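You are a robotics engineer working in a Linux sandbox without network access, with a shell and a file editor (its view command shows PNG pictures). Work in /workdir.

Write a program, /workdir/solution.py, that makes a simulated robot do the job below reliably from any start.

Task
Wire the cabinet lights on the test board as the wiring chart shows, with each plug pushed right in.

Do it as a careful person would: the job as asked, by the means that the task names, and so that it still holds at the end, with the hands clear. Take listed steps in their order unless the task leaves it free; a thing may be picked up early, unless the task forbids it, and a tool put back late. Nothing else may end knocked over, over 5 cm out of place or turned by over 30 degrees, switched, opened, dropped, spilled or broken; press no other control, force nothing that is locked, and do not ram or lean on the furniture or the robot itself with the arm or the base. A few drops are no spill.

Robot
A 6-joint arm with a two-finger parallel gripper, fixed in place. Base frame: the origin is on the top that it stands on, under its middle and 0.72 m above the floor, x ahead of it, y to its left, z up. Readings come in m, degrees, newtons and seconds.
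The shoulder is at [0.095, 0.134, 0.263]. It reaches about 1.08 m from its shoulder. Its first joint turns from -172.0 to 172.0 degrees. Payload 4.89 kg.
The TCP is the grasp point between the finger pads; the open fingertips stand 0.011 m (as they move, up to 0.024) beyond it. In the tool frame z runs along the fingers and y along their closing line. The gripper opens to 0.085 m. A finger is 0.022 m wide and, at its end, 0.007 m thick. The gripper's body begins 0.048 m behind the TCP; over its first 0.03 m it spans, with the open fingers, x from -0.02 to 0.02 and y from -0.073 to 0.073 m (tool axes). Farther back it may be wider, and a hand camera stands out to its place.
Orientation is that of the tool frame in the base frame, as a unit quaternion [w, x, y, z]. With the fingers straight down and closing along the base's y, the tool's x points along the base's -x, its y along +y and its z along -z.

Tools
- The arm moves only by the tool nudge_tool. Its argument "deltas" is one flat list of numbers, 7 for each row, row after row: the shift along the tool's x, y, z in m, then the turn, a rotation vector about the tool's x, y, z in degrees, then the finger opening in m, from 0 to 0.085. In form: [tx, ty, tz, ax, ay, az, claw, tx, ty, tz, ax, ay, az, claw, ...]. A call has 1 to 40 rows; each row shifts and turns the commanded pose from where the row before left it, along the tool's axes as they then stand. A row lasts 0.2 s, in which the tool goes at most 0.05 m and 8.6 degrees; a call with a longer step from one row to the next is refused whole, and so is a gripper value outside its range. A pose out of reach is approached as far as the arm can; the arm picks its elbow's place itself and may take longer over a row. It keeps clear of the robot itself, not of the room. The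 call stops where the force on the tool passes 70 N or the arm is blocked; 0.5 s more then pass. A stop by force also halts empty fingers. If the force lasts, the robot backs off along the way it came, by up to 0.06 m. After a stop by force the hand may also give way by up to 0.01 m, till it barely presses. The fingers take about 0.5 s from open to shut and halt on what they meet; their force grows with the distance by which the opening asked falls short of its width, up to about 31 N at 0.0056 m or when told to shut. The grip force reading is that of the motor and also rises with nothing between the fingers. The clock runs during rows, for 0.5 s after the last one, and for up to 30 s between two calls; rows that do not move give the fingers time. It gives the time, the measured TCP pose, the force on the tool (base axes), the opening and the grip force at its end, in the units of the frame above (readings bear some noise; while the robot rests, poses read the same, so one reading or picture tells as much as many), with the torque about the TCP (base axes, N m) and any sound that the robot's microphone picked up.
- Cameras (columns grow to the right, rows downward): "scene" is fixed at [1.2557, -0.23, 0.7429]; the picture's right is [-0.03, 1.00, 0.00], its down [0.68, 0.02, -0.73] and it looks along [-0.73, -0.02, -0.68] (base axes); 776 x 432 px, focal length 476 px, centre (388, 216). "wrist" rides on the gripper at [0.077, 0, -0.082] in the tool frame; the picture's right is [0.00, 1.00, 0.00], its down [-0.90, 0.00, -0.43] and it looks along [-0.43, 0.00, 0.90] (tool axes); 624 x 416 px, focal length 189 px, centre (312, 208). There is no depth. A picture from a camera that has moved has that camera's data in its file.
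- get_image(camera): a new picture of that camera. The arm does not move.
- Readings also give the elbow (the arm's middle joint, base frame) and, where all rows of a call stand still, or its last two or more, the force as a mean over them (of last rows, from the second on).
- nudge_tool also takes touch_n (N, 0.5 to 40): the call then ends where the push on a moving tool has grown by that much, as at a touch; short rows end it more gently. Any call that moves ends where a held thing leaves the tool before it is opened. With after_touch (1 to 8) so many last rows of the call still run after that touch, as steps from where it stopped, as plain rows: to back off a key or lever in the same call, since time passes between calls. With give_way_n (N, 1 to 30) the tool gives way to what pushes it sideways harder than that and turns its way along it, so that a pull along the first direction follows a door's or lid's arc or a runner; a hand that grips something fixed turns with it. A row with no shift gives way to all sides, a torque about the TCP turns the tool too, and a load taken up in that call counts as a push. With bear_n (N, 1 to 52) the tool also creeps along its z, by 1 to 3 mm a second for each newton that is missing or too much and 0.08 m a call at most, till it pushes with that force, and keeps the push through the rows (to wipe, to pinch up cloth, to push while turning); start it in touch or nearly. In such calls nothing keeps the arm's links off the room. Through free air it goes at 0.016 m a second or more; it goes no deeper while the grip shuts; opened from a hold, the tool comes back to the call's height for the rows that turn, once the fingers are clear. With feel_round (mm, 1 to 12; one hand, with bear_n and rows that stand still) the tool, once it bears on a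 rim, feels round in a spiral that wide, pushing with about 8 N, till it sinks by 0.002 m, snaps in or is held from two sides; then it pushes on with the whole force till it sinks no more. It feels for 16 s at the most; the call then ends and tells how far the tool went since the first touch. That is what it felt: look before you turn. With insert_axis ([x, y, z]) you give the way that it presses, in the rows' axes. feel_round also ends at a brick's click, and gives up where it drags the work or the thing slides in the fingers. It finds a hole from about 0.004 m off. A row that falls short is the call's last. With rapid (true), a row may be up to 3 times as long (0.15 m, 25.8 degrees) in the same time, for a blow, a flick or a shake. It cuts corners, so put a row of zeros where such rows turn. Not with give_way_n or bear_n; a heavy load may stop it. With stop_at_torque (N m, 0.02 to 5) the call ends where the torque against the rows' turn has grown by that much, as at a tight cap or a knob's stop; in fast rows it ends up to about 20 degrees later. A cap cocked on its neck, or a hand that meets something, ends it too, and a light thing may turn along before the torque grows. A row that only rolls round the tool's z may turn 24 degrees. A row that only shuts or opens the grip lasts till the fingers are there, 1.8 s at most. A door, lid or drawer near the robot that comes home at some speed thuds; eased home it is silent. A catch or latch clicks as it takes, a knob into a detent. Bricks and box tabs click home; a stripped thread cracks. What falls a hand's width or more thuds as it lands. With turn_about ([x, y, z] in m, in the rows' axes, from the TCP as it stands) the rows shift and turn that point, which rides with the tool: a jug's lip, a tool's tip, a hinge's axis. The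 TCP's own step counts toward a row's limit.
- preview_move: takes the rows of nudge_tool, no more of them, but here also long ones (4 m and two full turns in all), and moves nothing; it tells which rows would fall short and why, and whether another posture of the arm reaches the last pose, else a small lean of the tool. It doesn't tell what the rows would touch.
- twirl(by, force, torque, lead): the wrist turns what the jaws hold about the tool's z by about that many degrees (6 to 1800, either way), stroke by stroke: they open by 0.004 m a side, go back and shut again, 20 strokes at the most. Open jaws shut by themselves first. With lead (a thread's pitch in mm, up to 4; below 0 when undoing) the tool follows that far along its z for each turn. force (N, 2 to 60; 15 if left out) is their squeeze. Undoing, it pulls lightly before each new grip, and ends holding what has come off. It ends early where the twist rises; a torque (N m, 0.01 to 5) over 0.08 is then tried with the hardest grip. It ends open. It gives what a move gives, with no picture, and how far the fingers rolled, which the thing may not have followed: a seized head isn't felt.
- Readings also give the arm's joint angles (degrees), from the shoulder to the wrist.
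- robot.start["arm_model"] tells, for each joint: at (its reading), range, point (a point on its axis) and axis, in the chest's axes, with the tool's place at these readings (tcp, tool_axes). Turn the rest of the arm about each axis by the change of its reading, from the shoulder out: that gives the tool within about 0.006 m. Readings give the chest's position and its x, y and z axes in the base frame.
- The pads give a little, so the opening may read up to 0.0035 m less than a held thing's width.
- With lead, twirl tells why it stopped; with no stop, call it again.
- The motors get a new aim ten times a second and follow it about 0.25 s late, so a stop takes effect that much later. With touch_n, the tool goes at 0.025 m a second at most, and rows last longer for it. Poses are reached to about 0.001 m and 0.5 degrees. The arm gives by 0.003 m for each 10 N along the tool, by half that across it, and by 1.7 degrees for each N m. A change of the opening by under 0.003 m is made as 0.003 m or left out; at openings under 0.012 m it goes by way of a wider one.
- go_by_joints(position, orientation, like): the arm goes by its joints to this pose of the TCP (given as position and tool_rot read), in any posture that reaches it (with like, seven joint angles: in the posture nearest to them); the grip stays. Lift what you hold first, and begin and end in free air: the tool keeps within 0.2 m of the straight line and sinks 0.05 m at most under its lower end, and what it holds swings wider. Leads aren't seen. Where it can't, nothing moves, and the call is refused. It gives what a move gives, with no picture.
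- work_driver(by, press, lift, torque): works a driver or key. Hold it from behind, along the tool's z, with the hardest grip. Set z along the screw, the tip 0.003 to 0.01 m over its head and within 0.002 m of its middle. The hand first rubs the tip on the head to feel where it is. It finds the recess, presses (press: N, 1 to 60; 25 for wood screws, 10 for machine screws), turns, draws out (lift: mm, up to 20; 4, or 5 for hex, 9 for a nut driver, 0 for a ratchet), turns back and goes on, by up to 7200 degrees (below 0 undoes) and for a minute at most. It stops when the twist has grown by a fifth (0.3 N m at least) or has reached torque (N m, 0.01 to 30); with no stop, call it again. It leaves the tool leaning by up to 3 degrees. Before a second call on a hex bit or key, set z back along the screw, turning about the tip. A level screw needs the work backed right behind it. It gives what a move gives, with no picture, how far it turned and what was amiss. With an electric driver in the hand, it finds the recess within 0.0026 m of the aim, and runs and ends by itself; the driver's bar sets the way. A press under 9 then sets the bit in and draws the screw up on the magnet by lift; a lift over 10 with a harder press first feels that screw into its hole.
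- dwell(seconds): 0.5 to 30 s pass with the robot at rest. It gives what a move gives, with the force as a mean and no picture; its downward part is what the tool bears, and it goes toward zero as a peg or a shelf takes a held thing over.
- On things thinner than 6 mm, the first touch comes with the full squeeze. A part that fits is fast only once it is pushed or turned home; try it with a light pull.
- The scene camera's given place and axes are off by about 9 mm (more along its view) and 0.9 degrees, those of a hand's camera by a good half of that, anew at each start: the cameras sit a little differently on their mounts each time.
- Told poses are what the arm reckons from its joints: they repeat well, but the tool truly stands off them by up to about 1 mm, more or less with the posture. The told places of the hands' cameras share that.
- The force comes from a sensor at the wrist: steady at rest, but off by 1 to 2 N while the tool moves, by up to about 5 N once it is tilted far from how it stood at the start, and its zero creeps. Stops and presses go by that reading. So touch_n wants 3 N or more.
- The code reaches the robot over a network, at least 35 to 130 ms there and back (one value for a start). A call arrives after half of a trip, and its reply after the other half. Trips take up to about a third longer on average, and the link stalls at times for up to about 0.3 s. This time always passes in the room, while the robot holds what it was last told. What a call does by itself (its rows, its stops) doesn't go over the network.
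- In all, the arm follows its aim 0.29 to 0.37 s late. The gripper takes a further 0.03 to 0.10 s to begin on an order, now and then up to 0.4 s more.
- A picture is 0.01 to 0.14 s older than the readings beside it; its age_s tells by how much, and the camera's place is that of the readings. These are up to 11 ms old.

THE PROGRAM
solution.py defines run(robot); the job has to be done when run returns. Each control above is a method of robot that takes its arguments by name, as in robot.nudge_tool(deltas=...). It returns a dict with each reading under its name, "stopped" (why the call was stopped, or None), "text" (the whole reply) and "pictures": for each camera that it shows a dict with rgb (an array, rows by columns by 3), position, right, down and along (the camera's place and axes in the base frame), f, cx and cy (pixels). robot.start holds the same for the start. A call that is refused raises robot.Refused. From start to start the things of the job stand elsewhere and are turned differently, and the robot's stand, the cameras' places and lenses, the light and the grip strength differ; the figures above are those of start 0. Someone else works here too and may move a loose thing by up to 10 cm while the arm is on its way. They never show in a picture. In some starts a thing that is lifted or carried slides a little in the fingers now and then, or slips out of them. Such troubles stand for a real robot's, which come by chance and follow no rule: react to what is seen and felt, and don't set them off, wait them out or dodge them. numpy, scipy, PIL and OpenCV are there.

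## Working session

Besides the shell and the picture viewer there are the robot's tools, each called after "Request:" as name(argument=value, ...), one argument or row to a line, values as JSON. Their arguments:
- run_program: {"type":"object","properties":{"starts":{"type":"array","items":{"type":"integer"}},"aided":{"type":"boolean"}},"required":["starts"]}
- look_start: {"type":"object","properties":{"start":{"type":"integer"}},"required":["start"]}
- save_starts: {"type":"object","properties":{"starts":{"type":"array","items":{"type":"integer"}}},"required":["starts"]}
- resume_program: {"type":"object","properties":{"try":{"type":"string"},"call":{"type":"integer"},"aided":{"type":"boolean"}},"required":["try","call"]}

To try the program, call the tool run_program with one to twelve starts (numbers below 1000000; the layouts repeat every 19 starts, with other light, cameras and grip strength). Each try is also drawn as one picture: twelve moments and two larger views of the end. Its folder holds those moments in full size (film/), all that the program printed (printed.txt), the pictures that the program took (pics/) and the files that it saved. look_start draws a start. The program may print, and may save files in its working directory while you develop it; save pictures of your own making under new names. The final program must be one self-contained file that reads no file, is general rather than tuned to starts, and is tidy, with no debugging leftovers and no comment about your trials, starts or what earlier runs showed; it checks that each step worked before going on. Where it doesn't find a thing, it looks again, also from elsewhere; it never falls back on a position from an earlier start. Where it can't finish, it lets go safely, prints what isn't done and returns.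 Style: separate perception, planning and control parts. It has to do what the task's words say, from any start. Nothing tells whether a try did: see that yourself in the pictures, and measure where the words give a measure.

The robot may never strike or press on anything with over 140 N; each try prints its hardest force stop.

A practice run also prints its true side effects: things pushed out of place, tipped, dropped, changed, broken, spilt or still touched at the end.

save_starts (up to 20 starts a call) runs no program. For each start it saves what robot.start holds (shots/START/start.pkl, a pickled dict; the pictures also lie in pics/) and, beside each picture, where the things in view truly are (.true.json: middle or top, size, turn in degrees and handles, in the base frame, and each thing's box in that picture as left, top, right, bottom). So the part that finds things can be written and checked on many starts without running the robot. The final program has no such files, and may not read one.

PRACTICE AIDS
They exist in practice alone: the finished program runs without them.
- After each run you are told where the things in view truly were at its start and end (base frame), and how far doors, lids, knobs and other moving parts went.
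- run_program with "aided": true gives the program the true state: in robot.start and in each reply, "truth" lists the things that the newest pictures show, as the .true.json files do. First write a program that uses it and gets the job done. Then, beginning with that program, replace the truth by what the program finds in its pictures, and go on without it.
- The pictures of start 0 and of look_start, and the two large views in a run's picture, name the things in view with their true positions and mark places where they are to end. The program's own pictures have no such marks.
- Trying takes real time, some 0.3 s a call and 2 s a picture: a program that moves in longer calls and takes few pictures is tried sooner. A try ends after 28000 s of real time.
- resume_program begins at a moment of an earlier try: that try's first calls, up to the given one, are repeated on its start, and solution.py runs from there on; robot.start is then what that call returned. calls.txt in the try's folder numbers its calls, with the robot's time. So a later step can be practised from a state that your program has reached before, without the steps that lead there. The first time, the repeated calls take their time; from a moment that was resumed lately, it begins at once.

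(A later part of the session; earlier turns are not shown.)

```bash
cd /workdir; cat w/flip.txt
```

```text
500
015_start51:8 white [(4, (0.043)), (4, (0.043))] [(176, (0.061))] (4, (0.043)) [1.0, 1.0]
015_start51:12 white [(2, (0.055)), (2, (0.055))] [(178, (0.073))] (2, (0.055)) [1.0, 1.0]
015_start51:16 white [(2, (0.062)), (2, (0.062))] [(178, (0.081))] (2, (0.062)) [1.0, 1.0]
015_start51:20 white [(1, (0.057)), (1, (0.057))] [(179, (0.076))] (1, (0.057)) [1.0, 1.0]
015_start51:28 blue [(5, (0.07)), (5, (0.07))] [(175, (0.089))] (5, (0.07)) [1.0, 1.0]
015_start51:32 white [(1, (0.082)), (1, (0.082))] [(180, (0.102))] (1, (0.082)) [1.0, 1.0]
015_start51:36 white [(1, (0.069)), (1, (0.069))] [(179, (0.083))] (1, (0.069)) [1.0, 1.0]
015_start51:40 black [(0, (0.162)), (0, (0.162))] [(180, (0.174))] (0, (0.162)) [1.0, 1.0]
015_start51:44 black [(3, (0.143)), (3, (0.144))] [(177, (0.156))] (3, (0.144)) [1.0, 1.0]
015_start51:48 white [(2, (0.053)), (2, (0.053))] [(179, (0.071))] (2, (0.053)) [1.0, 1.0]
015_start51:52 white [(0, (0.079)), (0, (0.079))] [(180, (0.096))] (0, (0.079)) [1.0, 1.0]
015_start51:55 white [(2, (0.065)), (2, (0.065))] [(178, (0.082))] (2, (0.065)) [1.0, 1.0]
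015_start51:58 white [(2, (0.05)), (2, (0.05))] [(178, (0.068))] (2, (0.05)) [1.0, 1.0]
015_start51:62 white [(4, (0.058)), (4, (0.058))] [(176, (0.077))] (4, (0.058)) [1.0, 1.0]
015_start51:66 white [(2, (0.039)), (2, (0.039))] [(178, (0.041))] (2, (0.039)) [1.0, 1.0]
015_start51:69 white [(6, (0.042)), (6, (0.042))] [(174, (0.056))] (6, (0.042)) [1.0, 1.0]
015_start54:8 white [(1, (0.043)), (1, (0.043))] [(179, (0.06))] (1, (0.043)) [1.0, 1.0]
015_start54:12 white [(1, (0.038)), (1, (0.038))] [(179, (0.055))] (1, (0.038)) [1.0, 1.0]
015_start54:16 white [(2, (0.045)), (2, (0.045))] [(178, (0.063))] (2, (0.045)) [1.0, 1.0]
015_start54:20 white [(1, (0.038)), (1, (0.038))] [(179, (0.055))] (1, (0.038)) [1.0, 1.0]
015_start54:36 white [(3, (0.052)), (3, (0.052))] [(177, (0.071))] (3, (0.052)) [1.0, 1.0]
015_start54:44 white [(2, (0.056)), (2, (0.056))] [(178, (0.071))] (2, (0.056)) [1.0, 1.0]
015_start54:48 white [(2, (0.028)), (2, (0.028))] [(178, (0.039))] (2, (0.028)) [1.0, 1.0]
015_start54:52 white [(5, (0.042)), (5, (0.042))] [(175, (0.061))] (5, (0.042)) [1.0, 1.0]
015_start54:56 black [(2, (0.139)), (2, (0.139))] [(178, (0.152))] (2, (0.139)) [1.0, 1.0]
015_start54:60 black [(5, (0.14)), (5, (0.14))] [(175, (0.152))] (5, (0.14)) [1.0, 1.0]
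015_start57:8 white [(2, (0.063)), (2, (0.063))] [(178, (0.081))] (2, (0.063)) [1.0, 1.0]
015_start57:12 white [(2, (0.062)), (2, (0.062))] [(178, (0.081))] (2, (0.062)) [1.0, 1.0]
015_start57:16 white [(1, (0.056)), (1, (0.056))] [(179, (0.071))] (1, (0.056)) [1.0, 1.0]
015_start57:32 black [(4, (0.153)), (4, (0.153))] [(176, (0.166))] (4, (0.153)) [1.0, 1.0]
015_start57:36 black [(3, (0.145)), (3, (0.145))] [(177, (0.158))] (3, (0.145)) [1.0, 1.0]
015_start57:44 white [(2, (0.047)), (2, (0.047))] [(178, (0.053))] (2, (0.047)) [1.0, 1.0]
015_start57:48 white [(4, (0.045)), (4, (0.045))] [(176, (0.064))] (4, (0.045)) [1.0, 1.0]
015_start57:55 white [(0, (0.057)), (0, (0.057))] [(180, (0.074))] (0, (0.057)) [1.0, 1.0]
015_start57:59 white [(11, (0.022)), (35, (0.038)), (165, (0.024))] [(164, (0.023))] (11, (0.022)) [1.0, 0.0]
015_start57:62 white [(15, (0.027)), (15, (0.027))] [(165, (0.025))] (15, (0.028)) [0.858031153678894, 1.0]
015_start57:69 white [(2, (0.05)), (2, (0.05))] [(179, (0.066))] (2, (0.05)) [1.0, 1.0]
015_start64:8 white [(1, (0.057)), (1, (0.057))] [(179, (0.076))] (1, (0.057)) [1.0, 1.0]
015_start64:12 white [(1, (0.056)), (1, (0.056))] [(179, (0.074))] (1, (0.056)) [1.0, 1.0]
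015_start64:16 white [(3, (0.054)), (3, (0.054))] [(177, (0.073))] (3, (0.054)) [1.0, 1.0]
015_start64:20 white [(0, (0.051)), (0, (0.051))] [(180, (0.069))] (0, (0.051)) [1.0, 1.0]
015_start64:24 black [(2, (0.125)), (2, (0.125))] [(177, (0.139))] (2, (0.125)) [1.0, 1.0]
015_start64:28 black [(1, (0.127)), (1, (0.127))] [(179, (0.139))] (1, (0.127)) [1.0, 1.0]
015_start64:36 blue [(4, (0.069)), (4, (0.069))] [(177, (0.088))] (4, (0.069)) [1.0, 1.0]
015_start64:40 white [(5, (0.069)), (5, (0.069))] [(176, (0.087))] (5, (0.069)) [1.0, 1.0]
015_start64:44 white [(5, (0.055)), (5, (0.055))] [(175, (0.072))] (5, (0.055)) [1.0, 1.0]
015_start64:56 white [(2, (0.062)), (2, (0.062))] [(178, (0.079))] (2, (0.062)) [1.0, 1.0]
015_start64:60 white [(1, (0.041)), (1, (0.041))] [(178, (0.04))] (1, (0.041)) [1.0, 1.0]
015_start64:63 white [(6, (0.038)), (6, (0.038))] [(174, (0.053))] (6, (0.038)) [1.0, 1.0]
015_start64:66 white [(0, (0.058)), (0, (0.058))] [(180, (0.076))] (0, (0.058)) [1.0, 1.0]
016_start59:8 white [(5, (0.04)), (5, (0.04))] [(175, (0.058))] (5, (0.04)) [1.0, 1.0]
016_start59:12 white [(1, (0.044)), (1, (0.044))] [(179, (0.062))] (1, (0.044)) [1.0, 1.0]
016_start59:16 white [(3, (0.049)), (3, (0.049))] [(177, (0.066))] (3, (0.049)) [1.0, 1.0]
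016_start59:20 white [(0, (0.047)), (0, (0.047))] [(180, (0.063))] (0, (0.047)) [1.0, 1.0]
016_start59:32 white [(0, (0.044)), (0, (0.044))] [(180, (0.063))] (0, (0.044)) [1.0, 1.0]
016_start59:40 white [(5, (0.039)), (5, (0.039))] [(175, (0.054))] (5, (0.039)) [1.0, 1.0]
016_start59:48 white [(0, (0.06)), (0, (0.06))] [(179, (0.077))] (0, (0.06)) [1.0, 1.0]
016_start59:52 white [(2, (0.045)), (2, (0.045))] [(178, (0.062))] (2, (0.045)) [1.0, 1.0]
016_start59:56 white [(5, (0.031)), (5, (0.031))] [(175, (0.051))] (5, (0.031)) [1.0, 1.0]
016_start59:60 black [(1, (0.115)), (1, (0.115))] [(178, (0.128))] (1, (0.115)) [1.0, 1.0]
016_start59:64 black [(2, (0.106)), (2, (0.106))] [(178, (0.12))] (2, (0.106)) [1.0, 1.0]
016_start60:8 white [(3, (0.04)), (3, (0.04))] [(177, (0.054))] (3, (0.04)) [1.0, 1.0]
016_start60:12 white [(3, (0.044)), (3, (0.044))] [(177, (0.062))] (3, (0.044)) [1.0, 1.0]
016_start60:16 black [(3, (0.155)), (3, (0.155))] [(177, (0.164))] (3, (0.155)) [1.0, 1.0]
016_start60:20 black [(3, (0.12)), (3, (0.12))] [(177, (0.131))] (3, (0.12)) [1.0, 1.0]
016_start60:24 white [(2, (0.042)), (2, (0.042))] [(178, (0.059))] (2, (0.042)) [1.0, 1.0]
016_start60:28 blue [(2, (0.078)), (2, (0.078))] [(178, (0.094))] (2, (0.078)) [1.0, 1.0]
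016_start60:36 white [(0, (0.036)), (0, (0.036))] [(180, (0.052))] (0, (0.036)) [1.0, 1.0]
016_start60:40 white [(0, (0.036)), (0, (0.036))] [(180, (0.051))] (0, (0.036)) [1.0, 1.0]
016_start60:48 white [(0, (0.049)), (0, (0.049))] [(180, (0.064))] (0, (0.049)) [1.0, 1.0]
016_start60:52 white [(1, (0.041)), (1, (0.041))] [(179, (0.048))] (1, (0.041)) [1.0, 1.0]
016_start60:55 white [(4, (0.024)), (4, (0.024))] [(175, (0.022))] (4, (0.024)) [1.0, 1.0]
016_start60:58 white [(0, (0.03)), (0, (0.03))] [(179, (0.042))] (0, (0.03)) [1.0, 1.0]
016_start60:61 white [(1, (0.036)), (1, (0.036))] [(178, (0.052))] (1, (0.036)) [1.0, 1.0]
016_start60:65 white [] [] (13, (0.29)) [1.0, 1.0]
016_start60:68 white [(1, (0.04)), (1, (0.04))] [(179, (0.055))] (1, (0.04)) [1.0, 1.0]
016_start60:71 white [(4, (0.051)), (4, (0.051))] [(176, (0.067))] (4, (0.051)) [1.0, 1.0]
016_start60:75 white [(2, (0.036)), (2, (0.036))] [(178, (0.052))] (2, (0.036)) [1.0, 1.0]
016_start61:20 white [(1, (0.068)), (1, (0.068))] [(179, (0.073))] (1, (0.068)) [1.0, 1.0]
016_start61:44 white [(3, (0.102)), (3, (0.102))] [(177, (0.12))] (3, (0.102)) [1.0, 1.0]
016_start61:52 black [(3, (0.128)), (3, (0.128))] [(177, (0.143))] (3, (0.128)) [1.0, 1.0]
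016_start61:60 white [(3, (0.069)), (3, (0.069))] [(177, (0.087))] (3, (0.069)) [1.0, 1.0]
016_start61:63 white [(1, (0.08)), (1, (0.08))] [(179, (0.099))] (1, (0.08)) [1.0, 1.0]
016_start62:16 white [(2, (0.035)), (2, (0.035))] [(178, (0.053))] (2, (0.035)) [1.0, 1.0]
016_start62:20 white [(3, (0.034)), (3, (0.034))] [(177, (0.049))] (3, (0.034)) [1.0, 1.0]
016_start62:24 white [(1, (0.041)), (1, (0.041))] [(179, (0.056))] (1, (0.041)) [1.0, 1.0]
016_start62:28 white [(0, (0.06)), (0, (0.06))] [(180, (0.074))] (0, (0.06)) [1.0, 1.0]
016_start62:32 white [(2, (0.035)), (2, (0.035))] [(178, (0.051))] (2, (0.035)) [1.0, 1.0]
016_start62:36 white [(1, (0.037)), (1, (0.037))] [(179, (0.053))] (1, (0.037)) [1.0, 1.0]
016_start62:40 white [(2, (0.032)), (2, (0.032))] [(178, (0.046))] (2, (0.032)) [1.0, 1.0]
016_start62:44 white [(5, (0.03)), (5, (0.03))] [(175, (0.045))] (5, (0.03)) [1.0, 1.0]
016_start62:48 white [(8, (0.031)), (8, (0.031))] [(172, (0.047))] (8, (0.031)) [1.0, 1.0]
016_start62:52 white [(4, (0.037)), (4, (0.037))] [(175, (0.055))] (4, (0.037)) [1.0, 1.0]
016_start62:56 black [(2, (0.159)), (2, (0.159))] [(177, (0.172))] (2, (0.159)) [1.0, 1.0]
016_start62:64 black [(5, (0.096)), (5, (0.096))] [(175, (0.102))] (5, (0.096)) [1.0, 1.0]
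016_start62:67 black [(5, (0.13)), (5, (0.13))] [(175, (0.127))] (5, (0.13)) [1.0, 1.0]
016_start63:8 white [(1, (0.046)), (1, (0.046))] [(179, (0.063))] (1, (0.046)) [1.0, 1.0]
016_start63:12 white [(2, (0.048)), (2, (0.048))] [(178, (0.066))] (2, (0.048)) [1.0, 1.0]
016_start63:24 white [(1, (0.056)), (1, (0.056))] [(179, (0.075))] (1, (0.056)) [1.0, 1.0]
016_start63:28 white [(2, (0.047)), (2, (0.047))] [(178, (0.064))] (2, (0.047)) [1.0, 1.0]
016_start63:36 white [(0, (0.058)), (0, (0.058))] [(180, (0.076))] (0, (0.058)) [1.0, 1.0]
016_start63:40 black [(1, (0.132)), (1, (0.132))] [(179, (0.145))] (1, (0.132)) [1.0, 1.0]
016_start63:44 black [(3, (0.127)), (3, (0.127))] [(176, (0.144))] (3, (0.127)) [1.0, 1.0]
016_start63:48 white [(1, (0.056)), (1, (0.056))] [(179, (0.074))] (1, (0.056)) [1.0, 1.0]
016_start63:52 white [(6, (0.045)), (6, (0.045))] [(174, (0.063))] (6, (0.045)) [1.0, 1.0]
016_start63:56 white [(5, (0.033)), (5, (0.033))] [(175, (0.047))] (5, (0.033)) [1.0, 1.0]
016_start63:60 white [(2, (0.029)), (2, (0.029))] [(177, (0.04))] (2, (0.029)) [1.0, 1.0]
016_start63:68 white [(1, (0.044)), (1, (0.044))] [(179, (0.062))] (1, (0.044)) [1.0, 1.0]
016_start74:8 white [(1, (0.06)), (1, (0.06))] [(179, (0.078))] (1, (0.06)) [1.0, 1.0]
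016_start74:32 black [(1, (0.125)), (1, (0.125))] [(179, (0.141))] (1, (0.125)) [1.0, 1.0]
016_start74:36 black [(2, (0.106)), (2, (0.106))] [(178, (0.123))] (2, (0.106)) [1.0, 1.0]
016_start74:48 white [(2, (0.075)), (2, (0.075))] [(177, (0.085))] (2, (0.075)) [1.0, 1.0]
016_start74:56 white [(2, (0.054)), (2, (0.054))] [(177, (0.061))] (2, (0.054)) [1.0, 1.0]
016_start74:63 white [(5, (0.072)), (5, (0.072))] [(175, (0.07))] (5, (0.073)) [1.0, 1.0]
016_start74:66 white [(1, (0.031)), (1, (0.031))] [(178, (0.034))] (1, (0.031)) [1.0, 1.0]
017_start58:8 white [(3, (0.034)), (3, (0.034))] [(177, (0.051))] (3, (0.034)) [1.0, 1.0]
017_start58:12 white [(0, (0.031)), (0, (0.031))] [(180, (0.046))] (0, (0.031)) [1.0, 1.0]
017_start58:16 blue [(1, (0.044)), (1, (0.044))] [(179, (0.061))] (1, (0.044)) [1.0, 1.0]
017_start58:27 white [(0, (0.044)), (0, (0.044))] [(180, (0.063))] (0, (0.044)) [1.0, 1.0]
017_start58:31 white [(3, (0.033)), (3, (0.033))] [(177, (0.052))] (3, (0.033)) [1.0, 1.0]
017_start58:39 white [(5, (0.048)), (5, (0.048))] [(175, (0.057))] (5, (0.048)) [1.0, 1.0]
017_start58:43 white [(3, (0.037)), (3, (0.037))] [(177, (0.056))] (3, (0.037)) [1.0, 1.0]
017_start58:47 white [(0, (0.031)), (0, (0.031))] [(180, (0.045))] (0, (0.031)) [1.0, 1.0]
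017_start58:51 white [(2, (0.027)), (2, (0.027))] [(177, (0.042))] (2, (0.027)) [1.0, 1.0]
017_start58:55 white [(1, (0.03)), (1, (0.03))] [(178, (0.029))] (1, (0.03)) [1.0, 1.0]
017_start58:58 white [(5, (0.024)), (5, (0.024))] [(175, (0.039))] (5, (0.024)) [1.0, 1.0]
017_start58:62 black [(3, (0.186)), (3, (0.186))] [(177, (0.195))] (3, (0.186)) [1.0, 1.0]
017_start58:66 black [(2, (0.111)), (2, (0.111))] [(177, (0.122))] (2, (0.111)) [1.0, 1.0]
017_start65:8 white [(4, (0.058)), (4, (0.058))] [(176, (0.077))] (4, (0.058)) [1.0, 1.0]
017_start65:16 white [(5, (0.064)), (5, (0.064))] [(175, (0.083))] (5, (0.064)) [1.0, 1.0]
017_start65:20 white [(4, (0.066)), (4, (0.066))] [(176, (0.086))] (4, (0.066)) [1.0, 1.0]
017_start65:28 white [(1, (0.102)), (1, (0.102))] [(179, (0.115))] (1, (0.102)) [1.0, 1.0]
017_start65:32 white [(0, (0.08)), (0, (0.08))] [(180, (0.099))] (0, (0.08)) [1.0, 1.0]
017_start65:40 black [(0, (0.107)), (0, (0.107))] [(180, (0.125))] (0, (0.107)) [1.0, 1.0]
017_start65:44 black [(1, (0.111)), (1, (0.111))] [(179, (0.127))] (1, (0.111)) [1.0, 1.0]
017_start65:56 white [(4, (0.085)), (4, (0.085))] [(176, (0.105))] (4, (0.085)) [1.0, 1.0]
017_start65:60 white [(2, (0.068)), (2, (0.068))] [(178, (0.086))] (2, (0.068)) [1.0, 1.0]
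017_start66:8 white [(1, (0.033)), (1, (0.033))] [(179, (0.049))] (1, (0.033)) [1.0, 1.0]
017_start66:12 white [(1, (0.033)), (1, (0.033))] [(179, (0.049))] (1, (0.033)) [1.0, 1.0]
017_start66:16 white [(3, (0.027)), (3, (0.027))] [(177, (0.04))] (3, (0.027)) [1.0, 1.0]
017_start66:20 white [(2, (0.029)), (2, (0.029))] [(178, (0.043))] (2, (0.029)) [1.0, 1.0]
017_start66:24 white [(3, (0.049)), (3, (0.049))] [(177, (0.068))] (3, (0.049)) [1.0, 1.0]
017_start66:28 white [(3, (0.052)), (3, (0.052))] [(177, (0.067))] (3, (0.052)) [1.0, 1.0]
017_start66:40 white [(3, (0.04)), (3, (0.04))] [(177, (0.055))] (3, (0.04)) [1.0, 1.0]
017_start66:44 white [(3, (0.046)), (3, (0.046))] [(177, (0.062))] (3, (0.046)) [1.0, 1.0]
017_start66:48 black [(4, (0.163)), (4, (0.163))] [(176, (0.174))] (4, (0.163)) [1.0, 1.0]
017_start66:52 black [(3, (0.116)), (3, (0.116))] [(177, (0.128))] (3, (0.116)) [1.0, 1.0]
017_start66:56 white [(3, (0.034)), (3, (0.034))] [(177, (0.05))] (3, (0.034)) [1.0, 1.0]
017_start66:60 white [(1, (0.034)), (1, (0.034))] [(179, (0.042))] (1, (0.034)) [1.0, 1.0]
017_start69:8 white [(5, (0.05)), (5, (0.05))] [(175, (0.066))] (5, (0.05)) [1.0, 1.0]
017_start69:12 white [(3, (0.048)), (3, (0.048))] [(177, (0.067))] (3, (0.048)) [1.0, 1.0]
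017_start69:16 white [(1, (0.052)), (1, (0.052))] [(178, (0.069))] (1, (0.052)) [1.0, 1.0]
017_start69:20 white [(5, (0.043)), (5, (0.043))] [(175, (0.06))] (5, (0.043)) [1.0, 1.0]
017_start69:32 white [(3, (0.06)), (3, (0.06))] [(177, (0.078))] (3, (0.06)) [1.0, 1.0]
017_start69:36 white [(4, (0.053)), (4, (0.053))] [(176, (0.068))] (4, (0.053)) [1.0, 1.0]
017_start69:40 white [(2, (0.045)), (2, (0.045))] [(178, (0.063))] (2, (0.045)) [1.0, 1.0]
017_start69:44 white [(4, (0.043)), (4, (0.043))] [(176, (0.047))] (4, (0.043)) [1.0, 1.0]
017_start69:47 black [(5, (0.075)), (5, (0.075))] [(174, (0.075))] (5, (0.075)) [1.0, 1.0]
017_start69:50 black [(2, (0.115)), (2, (0.115))] [(178, (0.129))] (2, (0.115)) [1.0, 1.0]
017_start69:54 black [(2, (0.128)), (2, (0.128))] [(178, (0.143))] (2, (0.128)) [1.0, 1.0]
017_start69:66 white [(2, (0.039)), (2, (0.039))] [(179, (0.045))] (2, (0.039)) [1.0, 1.0]
017_start69:69 white [(1, (0.039)), (1, (0.039))] [(179, (0.055))] (1, (0.039)) [1.0, 1.0]
017_start82:8 white [(1, (0.084)), (1, (0.084))] [(179, (0.102))] (1, (0.084)) [1.0, 1.0]
017_start82:12 white [(3, (0.071)), (3, (0.071))] [(177, (0.089))] (3, (0.071)) [1.0, 1.0]
017_start82:24 white [(1, (0.074)), (1, (0.074))] [(179, (0.093))] (1, (0.074)) [1.0, 1.0]
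017_start82:28 white [(4, (0.077)), (4, (0.077))] [(176, (0.095))] (4, (0.077)) [1.0, 1.0]
< truncated lines 168-169 >
...0]
017_start82:44 black [(3, (0.174)), (3, (0.174))] [(176, (0.188))] (3, (0.174)) [1.0, 1.0]
017_start82:52 white [(5, (0.081)), (5, (0.081))] [(175, (0.099))] (5, (0.081)) [1.0, 1.0]
017_start82:56 white [(3, (0.037)), (3, (0.037))] [(177, (0.051))] (3, (0.037)) [1.0, 1.0]
017_start82:60 white [(4, (0.06)), (4, (0.06))] [(176, (0.076))] (4, (0.06)) [1.0, 1.0]
017_start82:63 white [(1, (0.062)), (1, (0.062))] [(179, (0.079))] (1, (0.062)) [1.0, 1.0]
017_start82:66 white [(5, (0.061)), (5, (0.061))] [(175, (0.08))] (5, (0.061)) [1.0, 1.0]
020_start67:8 blue [(1, (0.082)), (1, (0.082))] [(180, (0.099))] (1, (0.082)) [1.0, 1.0]
020_start67:12 blue [(3, (0.059)), (3, (0.059))] [(178, (0.075))] (3, (0.059)) [1.0, 1.0]
020_start67:20 white [(1, (0.043)), (1, (0.043))] [(179, (0.061))] (1, (0.043)) [1.0, 1.0]
020_start67:28 white [(4, (0.071)), (4, (0.071))] [(177, (0.081))] (4, (0.071)) [1.0, 1.0]
020_start67:32 white [(0, (0.068)), (0, (0.068))] [(180, (0.086))] (0, (0.068)) [1.0, 1.0]
020_start67:36 white [(1, (0.07)), (1, (0.07))] [(179, (0.088))] (1, (0.07)) [1.0, 1.0]
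020_start67:40 white [(2, (0.059)), (2, (0.059))] [(178, (0.077))] (2, (0.059)) [1.0, 1.0]
020_start67:44 white [(6, (0.033)), (6, (0.033))] [(175, (0.039))] (6, (0.033)) [1.0, 1.0]
020_start67:47 white [(2, (0.029)), (2, (0.029))] [(177, (0.03))] (2, (0.029)) [1.0, 1.0]
020_start67:50 black [(1, (0.186)), (1, (0.186))] [(179, (0.198))] (1, (0.186)) [1.0, 1.0]
020_start67:54 black [(1, (0.139)), (1, (0.139))] [(179, (0.151))] (1, (0.139)) [1.0, 1.0]
020_start67:58 white [(2, (0.045)), (2, (0.045))] [(178, (0.064))] (2, (0.045)) [1.0, 1.0]
020_start67:62 white [(0, (0.061)), (0, (0.061))] [(179, (0.079))] (0, (0.061)) [1.0, 1.0]
020_start67:66 white [(2, (0.031)), (2, (0.031))] [(178, (0.037))] (2, (0.031)) [1.0, 1.0]
020_start67:69 white [(1, (0.039)), (1, (0.039))] [(179, (0.052))] (1, (0.039)) [1.0, 1.0]
020_start67:72 white [(1, (0.035)), (1, (0.035))] [(179, (0.053))] (1, (0.035)) [1.0, 1.0]
020_start67:75 white [(2, (0.051)), (2, (0.051))] [(178, (0.064))] (2, (0.051)) [1.0, 1.0]
020_start71:8 white [(3, (0.047)), (3, (0.047))] [(177, (0.064))] (3, (0.047)) [1.0, 1.0]
020_start71:12 white [(0, (0.037)), (0, (0.037))] [(180, (0.052))] (0, (0.037)) [1.0, 1.0]
020_start71:16 white [(3, (0.047)), (3, (0.047))] [(177, (0.065))] (3, (0.047)) [1.0, 1.0]
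020_start71:20 white [(1, (0.043)), (1, (0.043))] [(179, (0.061))] (1, (0.043)) [1.0, 1.0]
020_start71:36 white [(6, (0.038)), (6, (0.038))] [(174, (0.056))] (6, (0.038)) [1.0, 1.0]
020_start71:40 white [(1, (0.035)), (1, (0.035))] [(179, (0.052))] (1, (0.035)) [1.0, 1.0]
020_start71:48 white [(1, (0.08)), (1, (0.08))] [(178, (0.091))] (1, (0.08)) [1.0, 1.0]
020_start71:52 black [(8, (0.155)), (8, (0.155))] [(172, (0.168))] (8, (0.155)) [1.0, 1.0]
020_start71:56 black [(3, (0.136)), (3, (0.136))] [(177, (0.147))] (3, (0.136)) [1.0, 1.0]
020_start71:60 white [(1, (0.036)), (1, (0.036))] [(179, (0.055))] (1, (0.036)) [1.0, 1.0]
020_start71:64 white [(3, (0.04)), (3, (0.04))] [(177, (0.059))] (3, (0.04)) [1.0, 1.0]
020_start72:8 white [(1, (0.06)), (1, (0.06))] [(179, (0.079))] (1, (0.06)) [1.0, 1.0]
020_start72:12 white [(2, (0.052)), (2, (0.052))] [(178, (0.071))] (2, (0.052)) [1.0, 1.0]
020_start72:16 white [(0, (0.046)), (0, (0.046))] [(180, (0.065))] (0, (0.046)) [1.0, 1.0]
020_start72:36 white [(4, (0.051)), (4, (0.051))] [(176, (0.07))] (4, (0.051)) [1.0, 1.0]
020_start72:44 white [(7, (0.068)), (7, (0.068))] [(174, (0.087))] (7, (0.068)) [1.0, 1.0]
020_start72:48 black [(2, (0.128)), (2, (0.128))] [(177, (0.144))] (2, (0.128)) [1.0, 1.0]
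020_start72:52 black [(4, (0.117)), (4, (0.117))] [(176, (0.129))] (4, (0.117)) [1.0, 1.0]
020_start72:56 white [(4, (0.054)), (4, (0.054))] [(175, (0.073))] (4, (0.054)) [1.0, 1.0]
020_start72:60 white [(5, (0.04)), (5, (0.04))] [(175, (0.05))] (5, (0.04)) [1.0, 1.0]
020_start72:63 white [(0, (0.048)), (0, (0.048))] [(179, (0.05))] (0, (0.048)) [1.0, 1.0]
020_start75:8 white [(0, (0.052)), (0, (0.052))] [(180, (0.071))] (0, (0.052)) [1.0, 1.0]
020_start75:20 white [(1, (0.063)), (1, (0.063))] [(179, (0.082))] (1, (0.063)) [1.0, 1.0]
020_start75:32 white [(2, (0.055)), (2, (0.055))] [(178, (0.074))] (2, (0.055)) [1.0, 1.0]
020_start75:36 white [(4, (0.058)), (4, (0.058))] [(176, (0.077))] (4, (0.058)) [1.0, 1.0]
020_start75:44 white [(4, (0.088)), (4, (0.088))] [(176, (0.103))] (4, (0.088)) [1.0, 1.0]
020_start75:48 white [(1, (0.067)), (1, (0.067))] [(179, (0.087))] (1, (0.067)) [1.0, 1.0]
020_start75:52 white [(3, (0.042)), (3, (0.042))] [(176, (0.06))] (3, (0.042)) [1.0, 1.0]
020_start75:60 black [(1, (0.139)), (1, (0.139))] [(180, (0.156))] (1, (0.139)) [1.0, 1.0]
020_start75:64 black [(1, (0.129)), (1, (0.129))] [(179, (0.139))] (1, (0.129)) [1.0, 1.0]
020_start75:67 black [(0, (0.102)), (0, (0.102))] [(179, (0.112))] (0, (0.102)) [1.0, 1.0]
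020_start75:70 black [(1, (0.104)), (1, (0.104))] [(180, (0.116))] (1, (0.104)) [1.0, 1.0]
020_start75:73 black [(1, (0.107)), (1, (0.107))] [(179, (0.121))] (1, (0.107)) [1.0, 1.0]
020_start75:107 black [(1, (0.148)), (1, (0.148))] [(179, (0.161))] (1, (0.148)) [1.0, 1.0]
020_start75:112 white [(1, (0.07)), (1, (0.07))] [(179, (0.084))] (1, (0.07)) [1.0, 1.0]
020_start87:8 white [(3, (0.055)), (3, (0.055))] [(177, (0.071))] (3, (0.055)) [1.0, 1.0]
020_start87:12 white [(4, (0.042)), (4, (0.042))] [(176, (0.059))] (4, (0.042)) [1.0, 1.0]
020_start87:16 white [(0, (0.053)), (0, (0.053))] [(180, (0.072))] (0, (0.053)) [1.0, 1.0]
020_start87:20 white [(2, (0.051)), (2, (0.051))] [(178, (0.07))] (2, (0.051)) [1.0, 1.0]
020_start87:28 white [(2, (0.081)), (2, (0.081))] [(177, (0.095))] (2, (0.081)) [1.0, 1.0]
020_start87:42 white [(3, (0.053)), (3, (0.053))] [(177, (0.07))] (3, (0.053)) [1.0, 1.0]
020_start87:54 white [(5, (0.044)), (5, (0.044))] [(175, (0.056))] (5, (0.044)) [1.0, 1.0]
020_start87:57 white [(1, (0.046)), (1, (0.046))] [(179, (0.057))] (1, (0.046)) [1.0, 1.0]
020_start87:60 black [(2, (0.12)), (2, (0.12))] [(178, (0.131))] (2, (0.12)) [1.0, 1.0]
020_start87:64 black [(0, (0.127)), (0, (0.127))] [(180, (0.142))] (0, (0.127)) [1.0, 1.0]
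020_start87:68 white [(1, (0.048)), (1, (0.048))] [(179, (0.062))] (1, (0.048)) [1.0, 1.0]
020_start87:78 white [(2, (0.055)), (2, (0.055))] [(178, (0.074))] (2, (0.055)) [1.0, 1.0]
021_start76:40 black [(4, (0.12)), (4, (0.12))] [(176, (0.134))] (4, (0.12)) [1.0, 1.0]
021_start76:44 black [(1, (0.121)), (1, (0.121))] [(179, (0.135))] (1, (0.121)) [1.0, 1.0]
021_start76:55 white [(0, (0.053)), (0, (0.053))] [(180, (0.069))] (0, (0.053)) [1.0, 1.0]
021_start76:59 white [(3, (0.05)), (27, (0.052)), (177, (0.078))] [(177, (0.078))] (3, (0.05)) [1.0, 1.0]
021_start76:62 white [(180, (0.064)), (0, (0.05))] [(0, (0.05))] (0, (0.05)) [0.0, 1.0]
021_start76:66 white [(2, (0.049)), (2, (0.049))] [(178, (0.059))] (2, (0.049)) [1.0, 1.0]
021_start76:69 white [(2, (0.048)), (2, (0.048))] [(177, (0.059))] (2, (0.048)) [1.0, 1.0]
021_start76:72 white [(2, (0.045)), (2, (0.045))] [(177, (0.053))] (2, (0.045)) [1.0, 1.0]
021_start78:8 white [(5, (0.045)), (5, (0.045))] [(175, (0.063))] (5, (0.045)) [1.0, 1.0]
021_start78:12 white [(1, (0.044)), (1, (0.044))] [(179, (0.06))] (1, (0.044)) [1.0, 1.0]
021_start78:16 white [(3, (0.053)), (3, (0.053))] [(177, (0.07))] (3, (0.053)) [1.0, 1.0]
021_start78:36 white [(1, (0.048)), (1, (0.048))] [(179, (0.066))] (1, (0.048)) [1.0, 1.0]
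021_start78:44 white [(1, (0.097)), (1, (0.097))] [(179, (0.114))] (1, (0.097)) [1.0, 1.0]
021_start78:47 white [(0, (0.13)), (2, (0.038))] [(177, (0.041))] (3, (0.069)) [1.0, 1.0]
021_start78:50 white [(1, (0.06)), (1, (0.06))] [(178, (0.076))] (1, (0.06)) [1.0, 1.0]
021_start78:54 white [(1, (0.046)), (1, (0.046))] [(179, (0.064))] (1, (0.046)) [1.0, 1.0]
021_start78:58 black [(1, (0.128)), (1, (0.128))] [(179, (0.142))] (1, (0.128)) [1.0, 1.0]
021_start78:62 black [(7, (0.142)), (7, (0.142))] [(172, (0.156))] (7, (0.142)) [1.0, 1.0]
021_start78:66 white [(4, (0.019)), (4, (0.032))] [(174, (0.006))] (4, (0.041)) [1.0, 1.0]
021_start78:69 white [(8, (0.189))] [(174, (0.175))] (8, (0.184)) [1.0, 1.0]
021_start78:72 white [(2, (0.085)), (2, (0.046))] [(178, (0.059))] (2, (0.08)) [1.0, 1.0]
021_start78:75 white [(7, (0.03)), (7, (0.023))] [(172, (0.023))] (7, (0.026)) [1.0, 1.0]
021_start78:78 white [(6, (0.196)), (2, (0.576))] [(177, (0.187))] (6, (0.185)) [1.0, 1.0]
021_start85:52 black [(4, (0.115)), (4, (0.115))] [(176, (0.13))] (4, (0.115)) [1.0, 1.0]
021_start85:60 white [(2, (0.078)), (2, (0.078))] [(178, (0.087))] (2, (0.078)) [1.0, 1.0]
021_start91:8 white [(1, (0.033)), (1, (0.033))] [(179, (0.05))] (1, (0.033)) [1.0, 1.0]
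021_start91:12 white [(3, (0.033)), (3, (0.033))] [(177, (0.049))] (3, (0.033)) [1.0, 1.0]
021_start91:16 white [(0, (0.029)), (0, (0.029))] [(180, (0.043))] (0, (0.029)) [1.0, 1.0]
021_start91:20 white [(2, (0.025)), (2, (0.025))] [(178, (0.041))] (2, (0.025)) [1.0, 1.0]
021_start91:32 white [(7, (0.043)), (7, (0.043))] [(173, (0.062))] (7, (0.043)) [1.0, 1.0]
021_start91:35 white [(1, (0.035)), (1, (0.035))] [(178, (0.055))] (1, (0.035)) [1.0, 1.0]
021_start91:39 white [(1, (0.053)), (1, (0.053))] [(179, (0.069))] (1, (0.053)) [1.0, 1.0]
021_start91:43 black [(2, (0.149)), (2, (0.149))] [(177, (0.163))] (2, (0.149)) [1.0, 1.0]
021_start91:47 black [(3, (0.135)), (3, (0.135))] [(177, (0.148))] (3, (0.135)) [1.0, 1.0]
021_start91:51 white [(4, (0.029)), (4, (0.029))] [(176, (0.042))] (4, (0.029)) [1.0, 1.0]
021_start91:55 white [(4, (0.023)), (4, (0.022))] [(176, (0.029))] (4, (0.022)) [1.0, 1.0]
021_start91:58 white [(3, (0.05)), (3, (0.05))] [(177, (0.059))] (3, (0.05)) [1.0, 1.0]
021_start91:61 white [(3, (0.019)), (3, (0.019))] [(178, (0.024))] (3, (0.019)) [1.0, 1.0]
021_start91:80 white [(5, (0.199)), (5, (0.523))] [(176, (0.163))] (3, (0.1)) [1.0, 1.0]
021_start91:83 white [(5, (0.029)), (3, (0.554))] [(175, (0.017))] (4, (0.059)) [1.0, 1.0]
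021_start91:86 white [(4, (0.215))] [(180, (0.198))] (4, (0.213)) [1.0, 1.0]
021_start91:89 white [(1, (0.078)), (1, (0.544))] [(180, (0.047))] (1, (0.083)) [1.0, 1.0]
021_start91:92 white [(6, (0.029)), (3, (0.55))] [(174, (0.015))] (5, (0.049)) [1.0, 1.0]
021_start91:95 white [(5, (0.192)), (4, (0.547))] [(178, (0.177))] (5, (0.195)) [1.0, 1.0]
021_start94:8 white [(0, (0.049)), (0, (0.049))] [(180, (0.068))] (0, (0.049)) [1.0, 1.0]
021_start94:16 white [(3, (0.05)), (3, (0.05))] [(177, (0.068))] (3, (0.05)) [1.0, 1.0]
021_start94:36 white [(4, (0.081)), (4, (0.081))] [(176, (0.1))] (4, (0.081)) [1.0, 1.0]
021_start94:44 white [(5, (0.103)), (5, (0.103))] [(176, (0.115))] (5, (0.103)) [1.0, 1.0]
021_start94:52 white [(3, (0.039)), (3, (0.039))] [(177, (0.055))] (3, (0.039)) [1.0, 1.0]
021_start94:56 black [(7, (0.11)), (7, (0.11))] [(172, (0.126))] (7, (0.11)) [1.0, 1.0]
021_start94:60 black [(6, (0.089)), (6, (0.089))] [(174, (0.102))] (6, (0.089)) [1.0, 1.0]
021_start94:63 black [(7, (0.075)), (7, (0.075))] [(171, (0.086))] (7, (0.075)) [1.0, 1.0]
021_start94:66 black [(1, (0.068)), (1, (0.068))] [(180, (0.084))] (1, (0.068)) [1.0, 1.0]
021_start94:69 black [(3, (0.073)), (3, (0.073))] [(177, (0.077))] (3, (0.073)) [1.0, 1.0]
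022_start110:16 white [(0, (0.052)), (0, (0.052))] [(180, (0.071))] (0, (0.052)) [1.0, 1.0]
022_start110:20 white [(2, (0.065)), (2, (0.065))] [(178, (0.084))] (2, (0.065)) [1.0, 1.0]
022_start110:36 white [(5, (0.068)), (5, (0.068))] [(175, (0.087))] (5, (0.068)) [1.0, 1.0]
022_start110:48 black [(2, (0.124)), (2, (0.124))] [(178, (0.143))] (2, (0.124)) [1.0, 1.0]
022_start110:52 black [(4, (0.12)), (4, (0.12))] [(176, (0.135))] (4, (0.12)) [1.0, 1.0]
022_start110:56 white [(3, (0.053)), (3, (0.053))] [(177, (0.072))] (3, (0.053)) [1.0, 1.0]
022_start110:60 white [(0, (0.037)), (0, (0.037))] [(179, (0.046))] (0, (0.037)) [1.0, 1.0]
022_start110:63 white [(1, (0.057)), (1, (0.057))] [(179, (0.066))] (1, (0.057)) [1.0, 1.0]
022_start110:66 white [(1, (0.05)), (1, (0.05))] [(179, (0.057))] (1, (0.05)) [1.0, 1.0]
022_start83:12 white [(0, (0.06)), (0, (0.06))] [(179, (0.078))] (0, (0.06)) [1.0, 1.0]
022_start83:16 white [(3, (0.07)), (3, (0.07))] [(178, (0.089))] (3, (0.07)) [1.0, 1.0]
022_start83:24 black [(3, (0.131)), (3, (0.131))] [(177, (0.147))] (3, (0.131)) [1.0, 1.0]
022_start83:28 black [(1, (0.117)), (1, (0.117))] [(179, (0.133))] (1, (0.117)) [1.0, 1.0]
022_start83:52 white [(2, (0.083)), (2, (0.083))] [(178, (0.101))] (2, (0.083)) [1.0, 1.0]
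022_start83:56 white [(2, (0.057)), (2, (0.057))] [(178, (0.066))] (2, (0.057)) [1.0, 1.0]
022_start83:59 white [(3, (0.068)), (3, (0.068))] [(177, (0.087))] (3, (0.068)) [1.0, 1.0]
022_start83:63 white [(1, (0.051)), (1, (0.051))] [(178, (0.048))] (1, (0.051)) [1.0, 1.0]
022_start83:66 white [(6, (0.04)), (6, (0.04))] [(173, (0.056))] (6, (0.04)) [1.0, 1.0]
022_start84:8 white [(4, (0.064)), (4, (0.064))] [(176, (0.08))] (4, (0.064)) [1.0, 1.0]
022_start84:12 white [(1, (0.059)), (1, (0.059))] [(179, (0.077))] (1, (0.059)) [1.0, 1.0]
022_start84:24 white [(2, (0.087)), (2, (0.087))] [(178, (0.106))] (2, (0.087)) [1.0, 1.0]
022_start84:28 white [(3, (0.065)), (3, (0.065))] [(177, (0.083))] (3, (0.065)) [1.0, 1.0]
022_start84:32 white [(2, (0.064)), (2, (0.064))] [(178, (0.083))] (2, (0.064)) [1.0, 1.0]
022_start84:40 white [(0, (0.066)), (0, (0.066))] [(180, (0.086))] (0, (0.066)) [1.0, 1.0]
022_start84:44 black [(1, (0.142)), (1, (0.142))] [(179, (0.154))] (1, (0.142)) [1.0, 1.0]
022_start84:48 black [(1, (0.122)), (1, (0.122))] [(179, (0.138))] (1, (0.122)) [1.0, 1.0]
022_start84:64 white [(3, (0.057)), (3, (0.058))] [(177, (0.061))] (3, (0.059)) [1.0, 1.0]
022_start84:67 white [(175, (0.125))] [(4, (0.086))] (4, (0.086)) [0.0, 0.0]
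022_start95:12 white [(2, (0.031)), (2, (0.031))] [(178, (0.05))] (2, (0.031)) [1.0, 1.0]
022_start95:16 white [(2, (0.057)), (2, (0.057))] [(178, (0.076))] (2, (0.057)) [1.0, 1.0]
022_start95:24 white [(1, (0.056)), (1, (0.056))] [(179, (0.074))] (1, (0.056)) [1.0, 1.0]
022_start95:40 black [(4, (0.133)), (4, (0.133))] [(176, (0.148))] (4, (0.133)) [1.0, 1.0]
022_start95:44 black [(1, (0.125)), (1, (0.125))] [(179, (0.139))] (1, (0.125)) [1.0, 1.0]
022_start95:48 white [(0, (0.042)), (0, (0.042))] [(180, (0.06))] (0, (0.042)) [1.0, 1.0]
022_start95:55 white [(0, (0.041)), (0, (0.041))] [(180, (0.06))] (0, (0.041)) [1.0, 1.0]
022_start95:59 white [(179, (0.01))] [(27, (0.006))] (29, (0.005)) [0.0, 0.0]
022_start95:62 white [(16, (0.032))] [(163, (0.027))] (16, (0.033)) [0.0, 1.0]
022_start95:65 white [(11, (0.039))] [(174, (0.053))] (11, (0.039)) [0.0, 1.0]
022_start97:20 white [(4, (0.076)), (4, (0.076))] [(176, (0.095))] (4, (0.076)) [1.0, 1.0]
022_start97:44 white [(1, (0.081)), (1, (0.081))] [(179, (0.099))] (1, (0.081)) [1.0, 1.0]
022_start97:48 white [(1, (0.066)), (1, (0.066))] [(179, (0.085))] (1, (0.066)) [1.0, 1.0]
022_start97:56 black [(1, (0.103)), (1, (0.103))] [(178, (0.119))] (1, (0.103)) [1.0, 1.0]
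tail hidden 9 2
```

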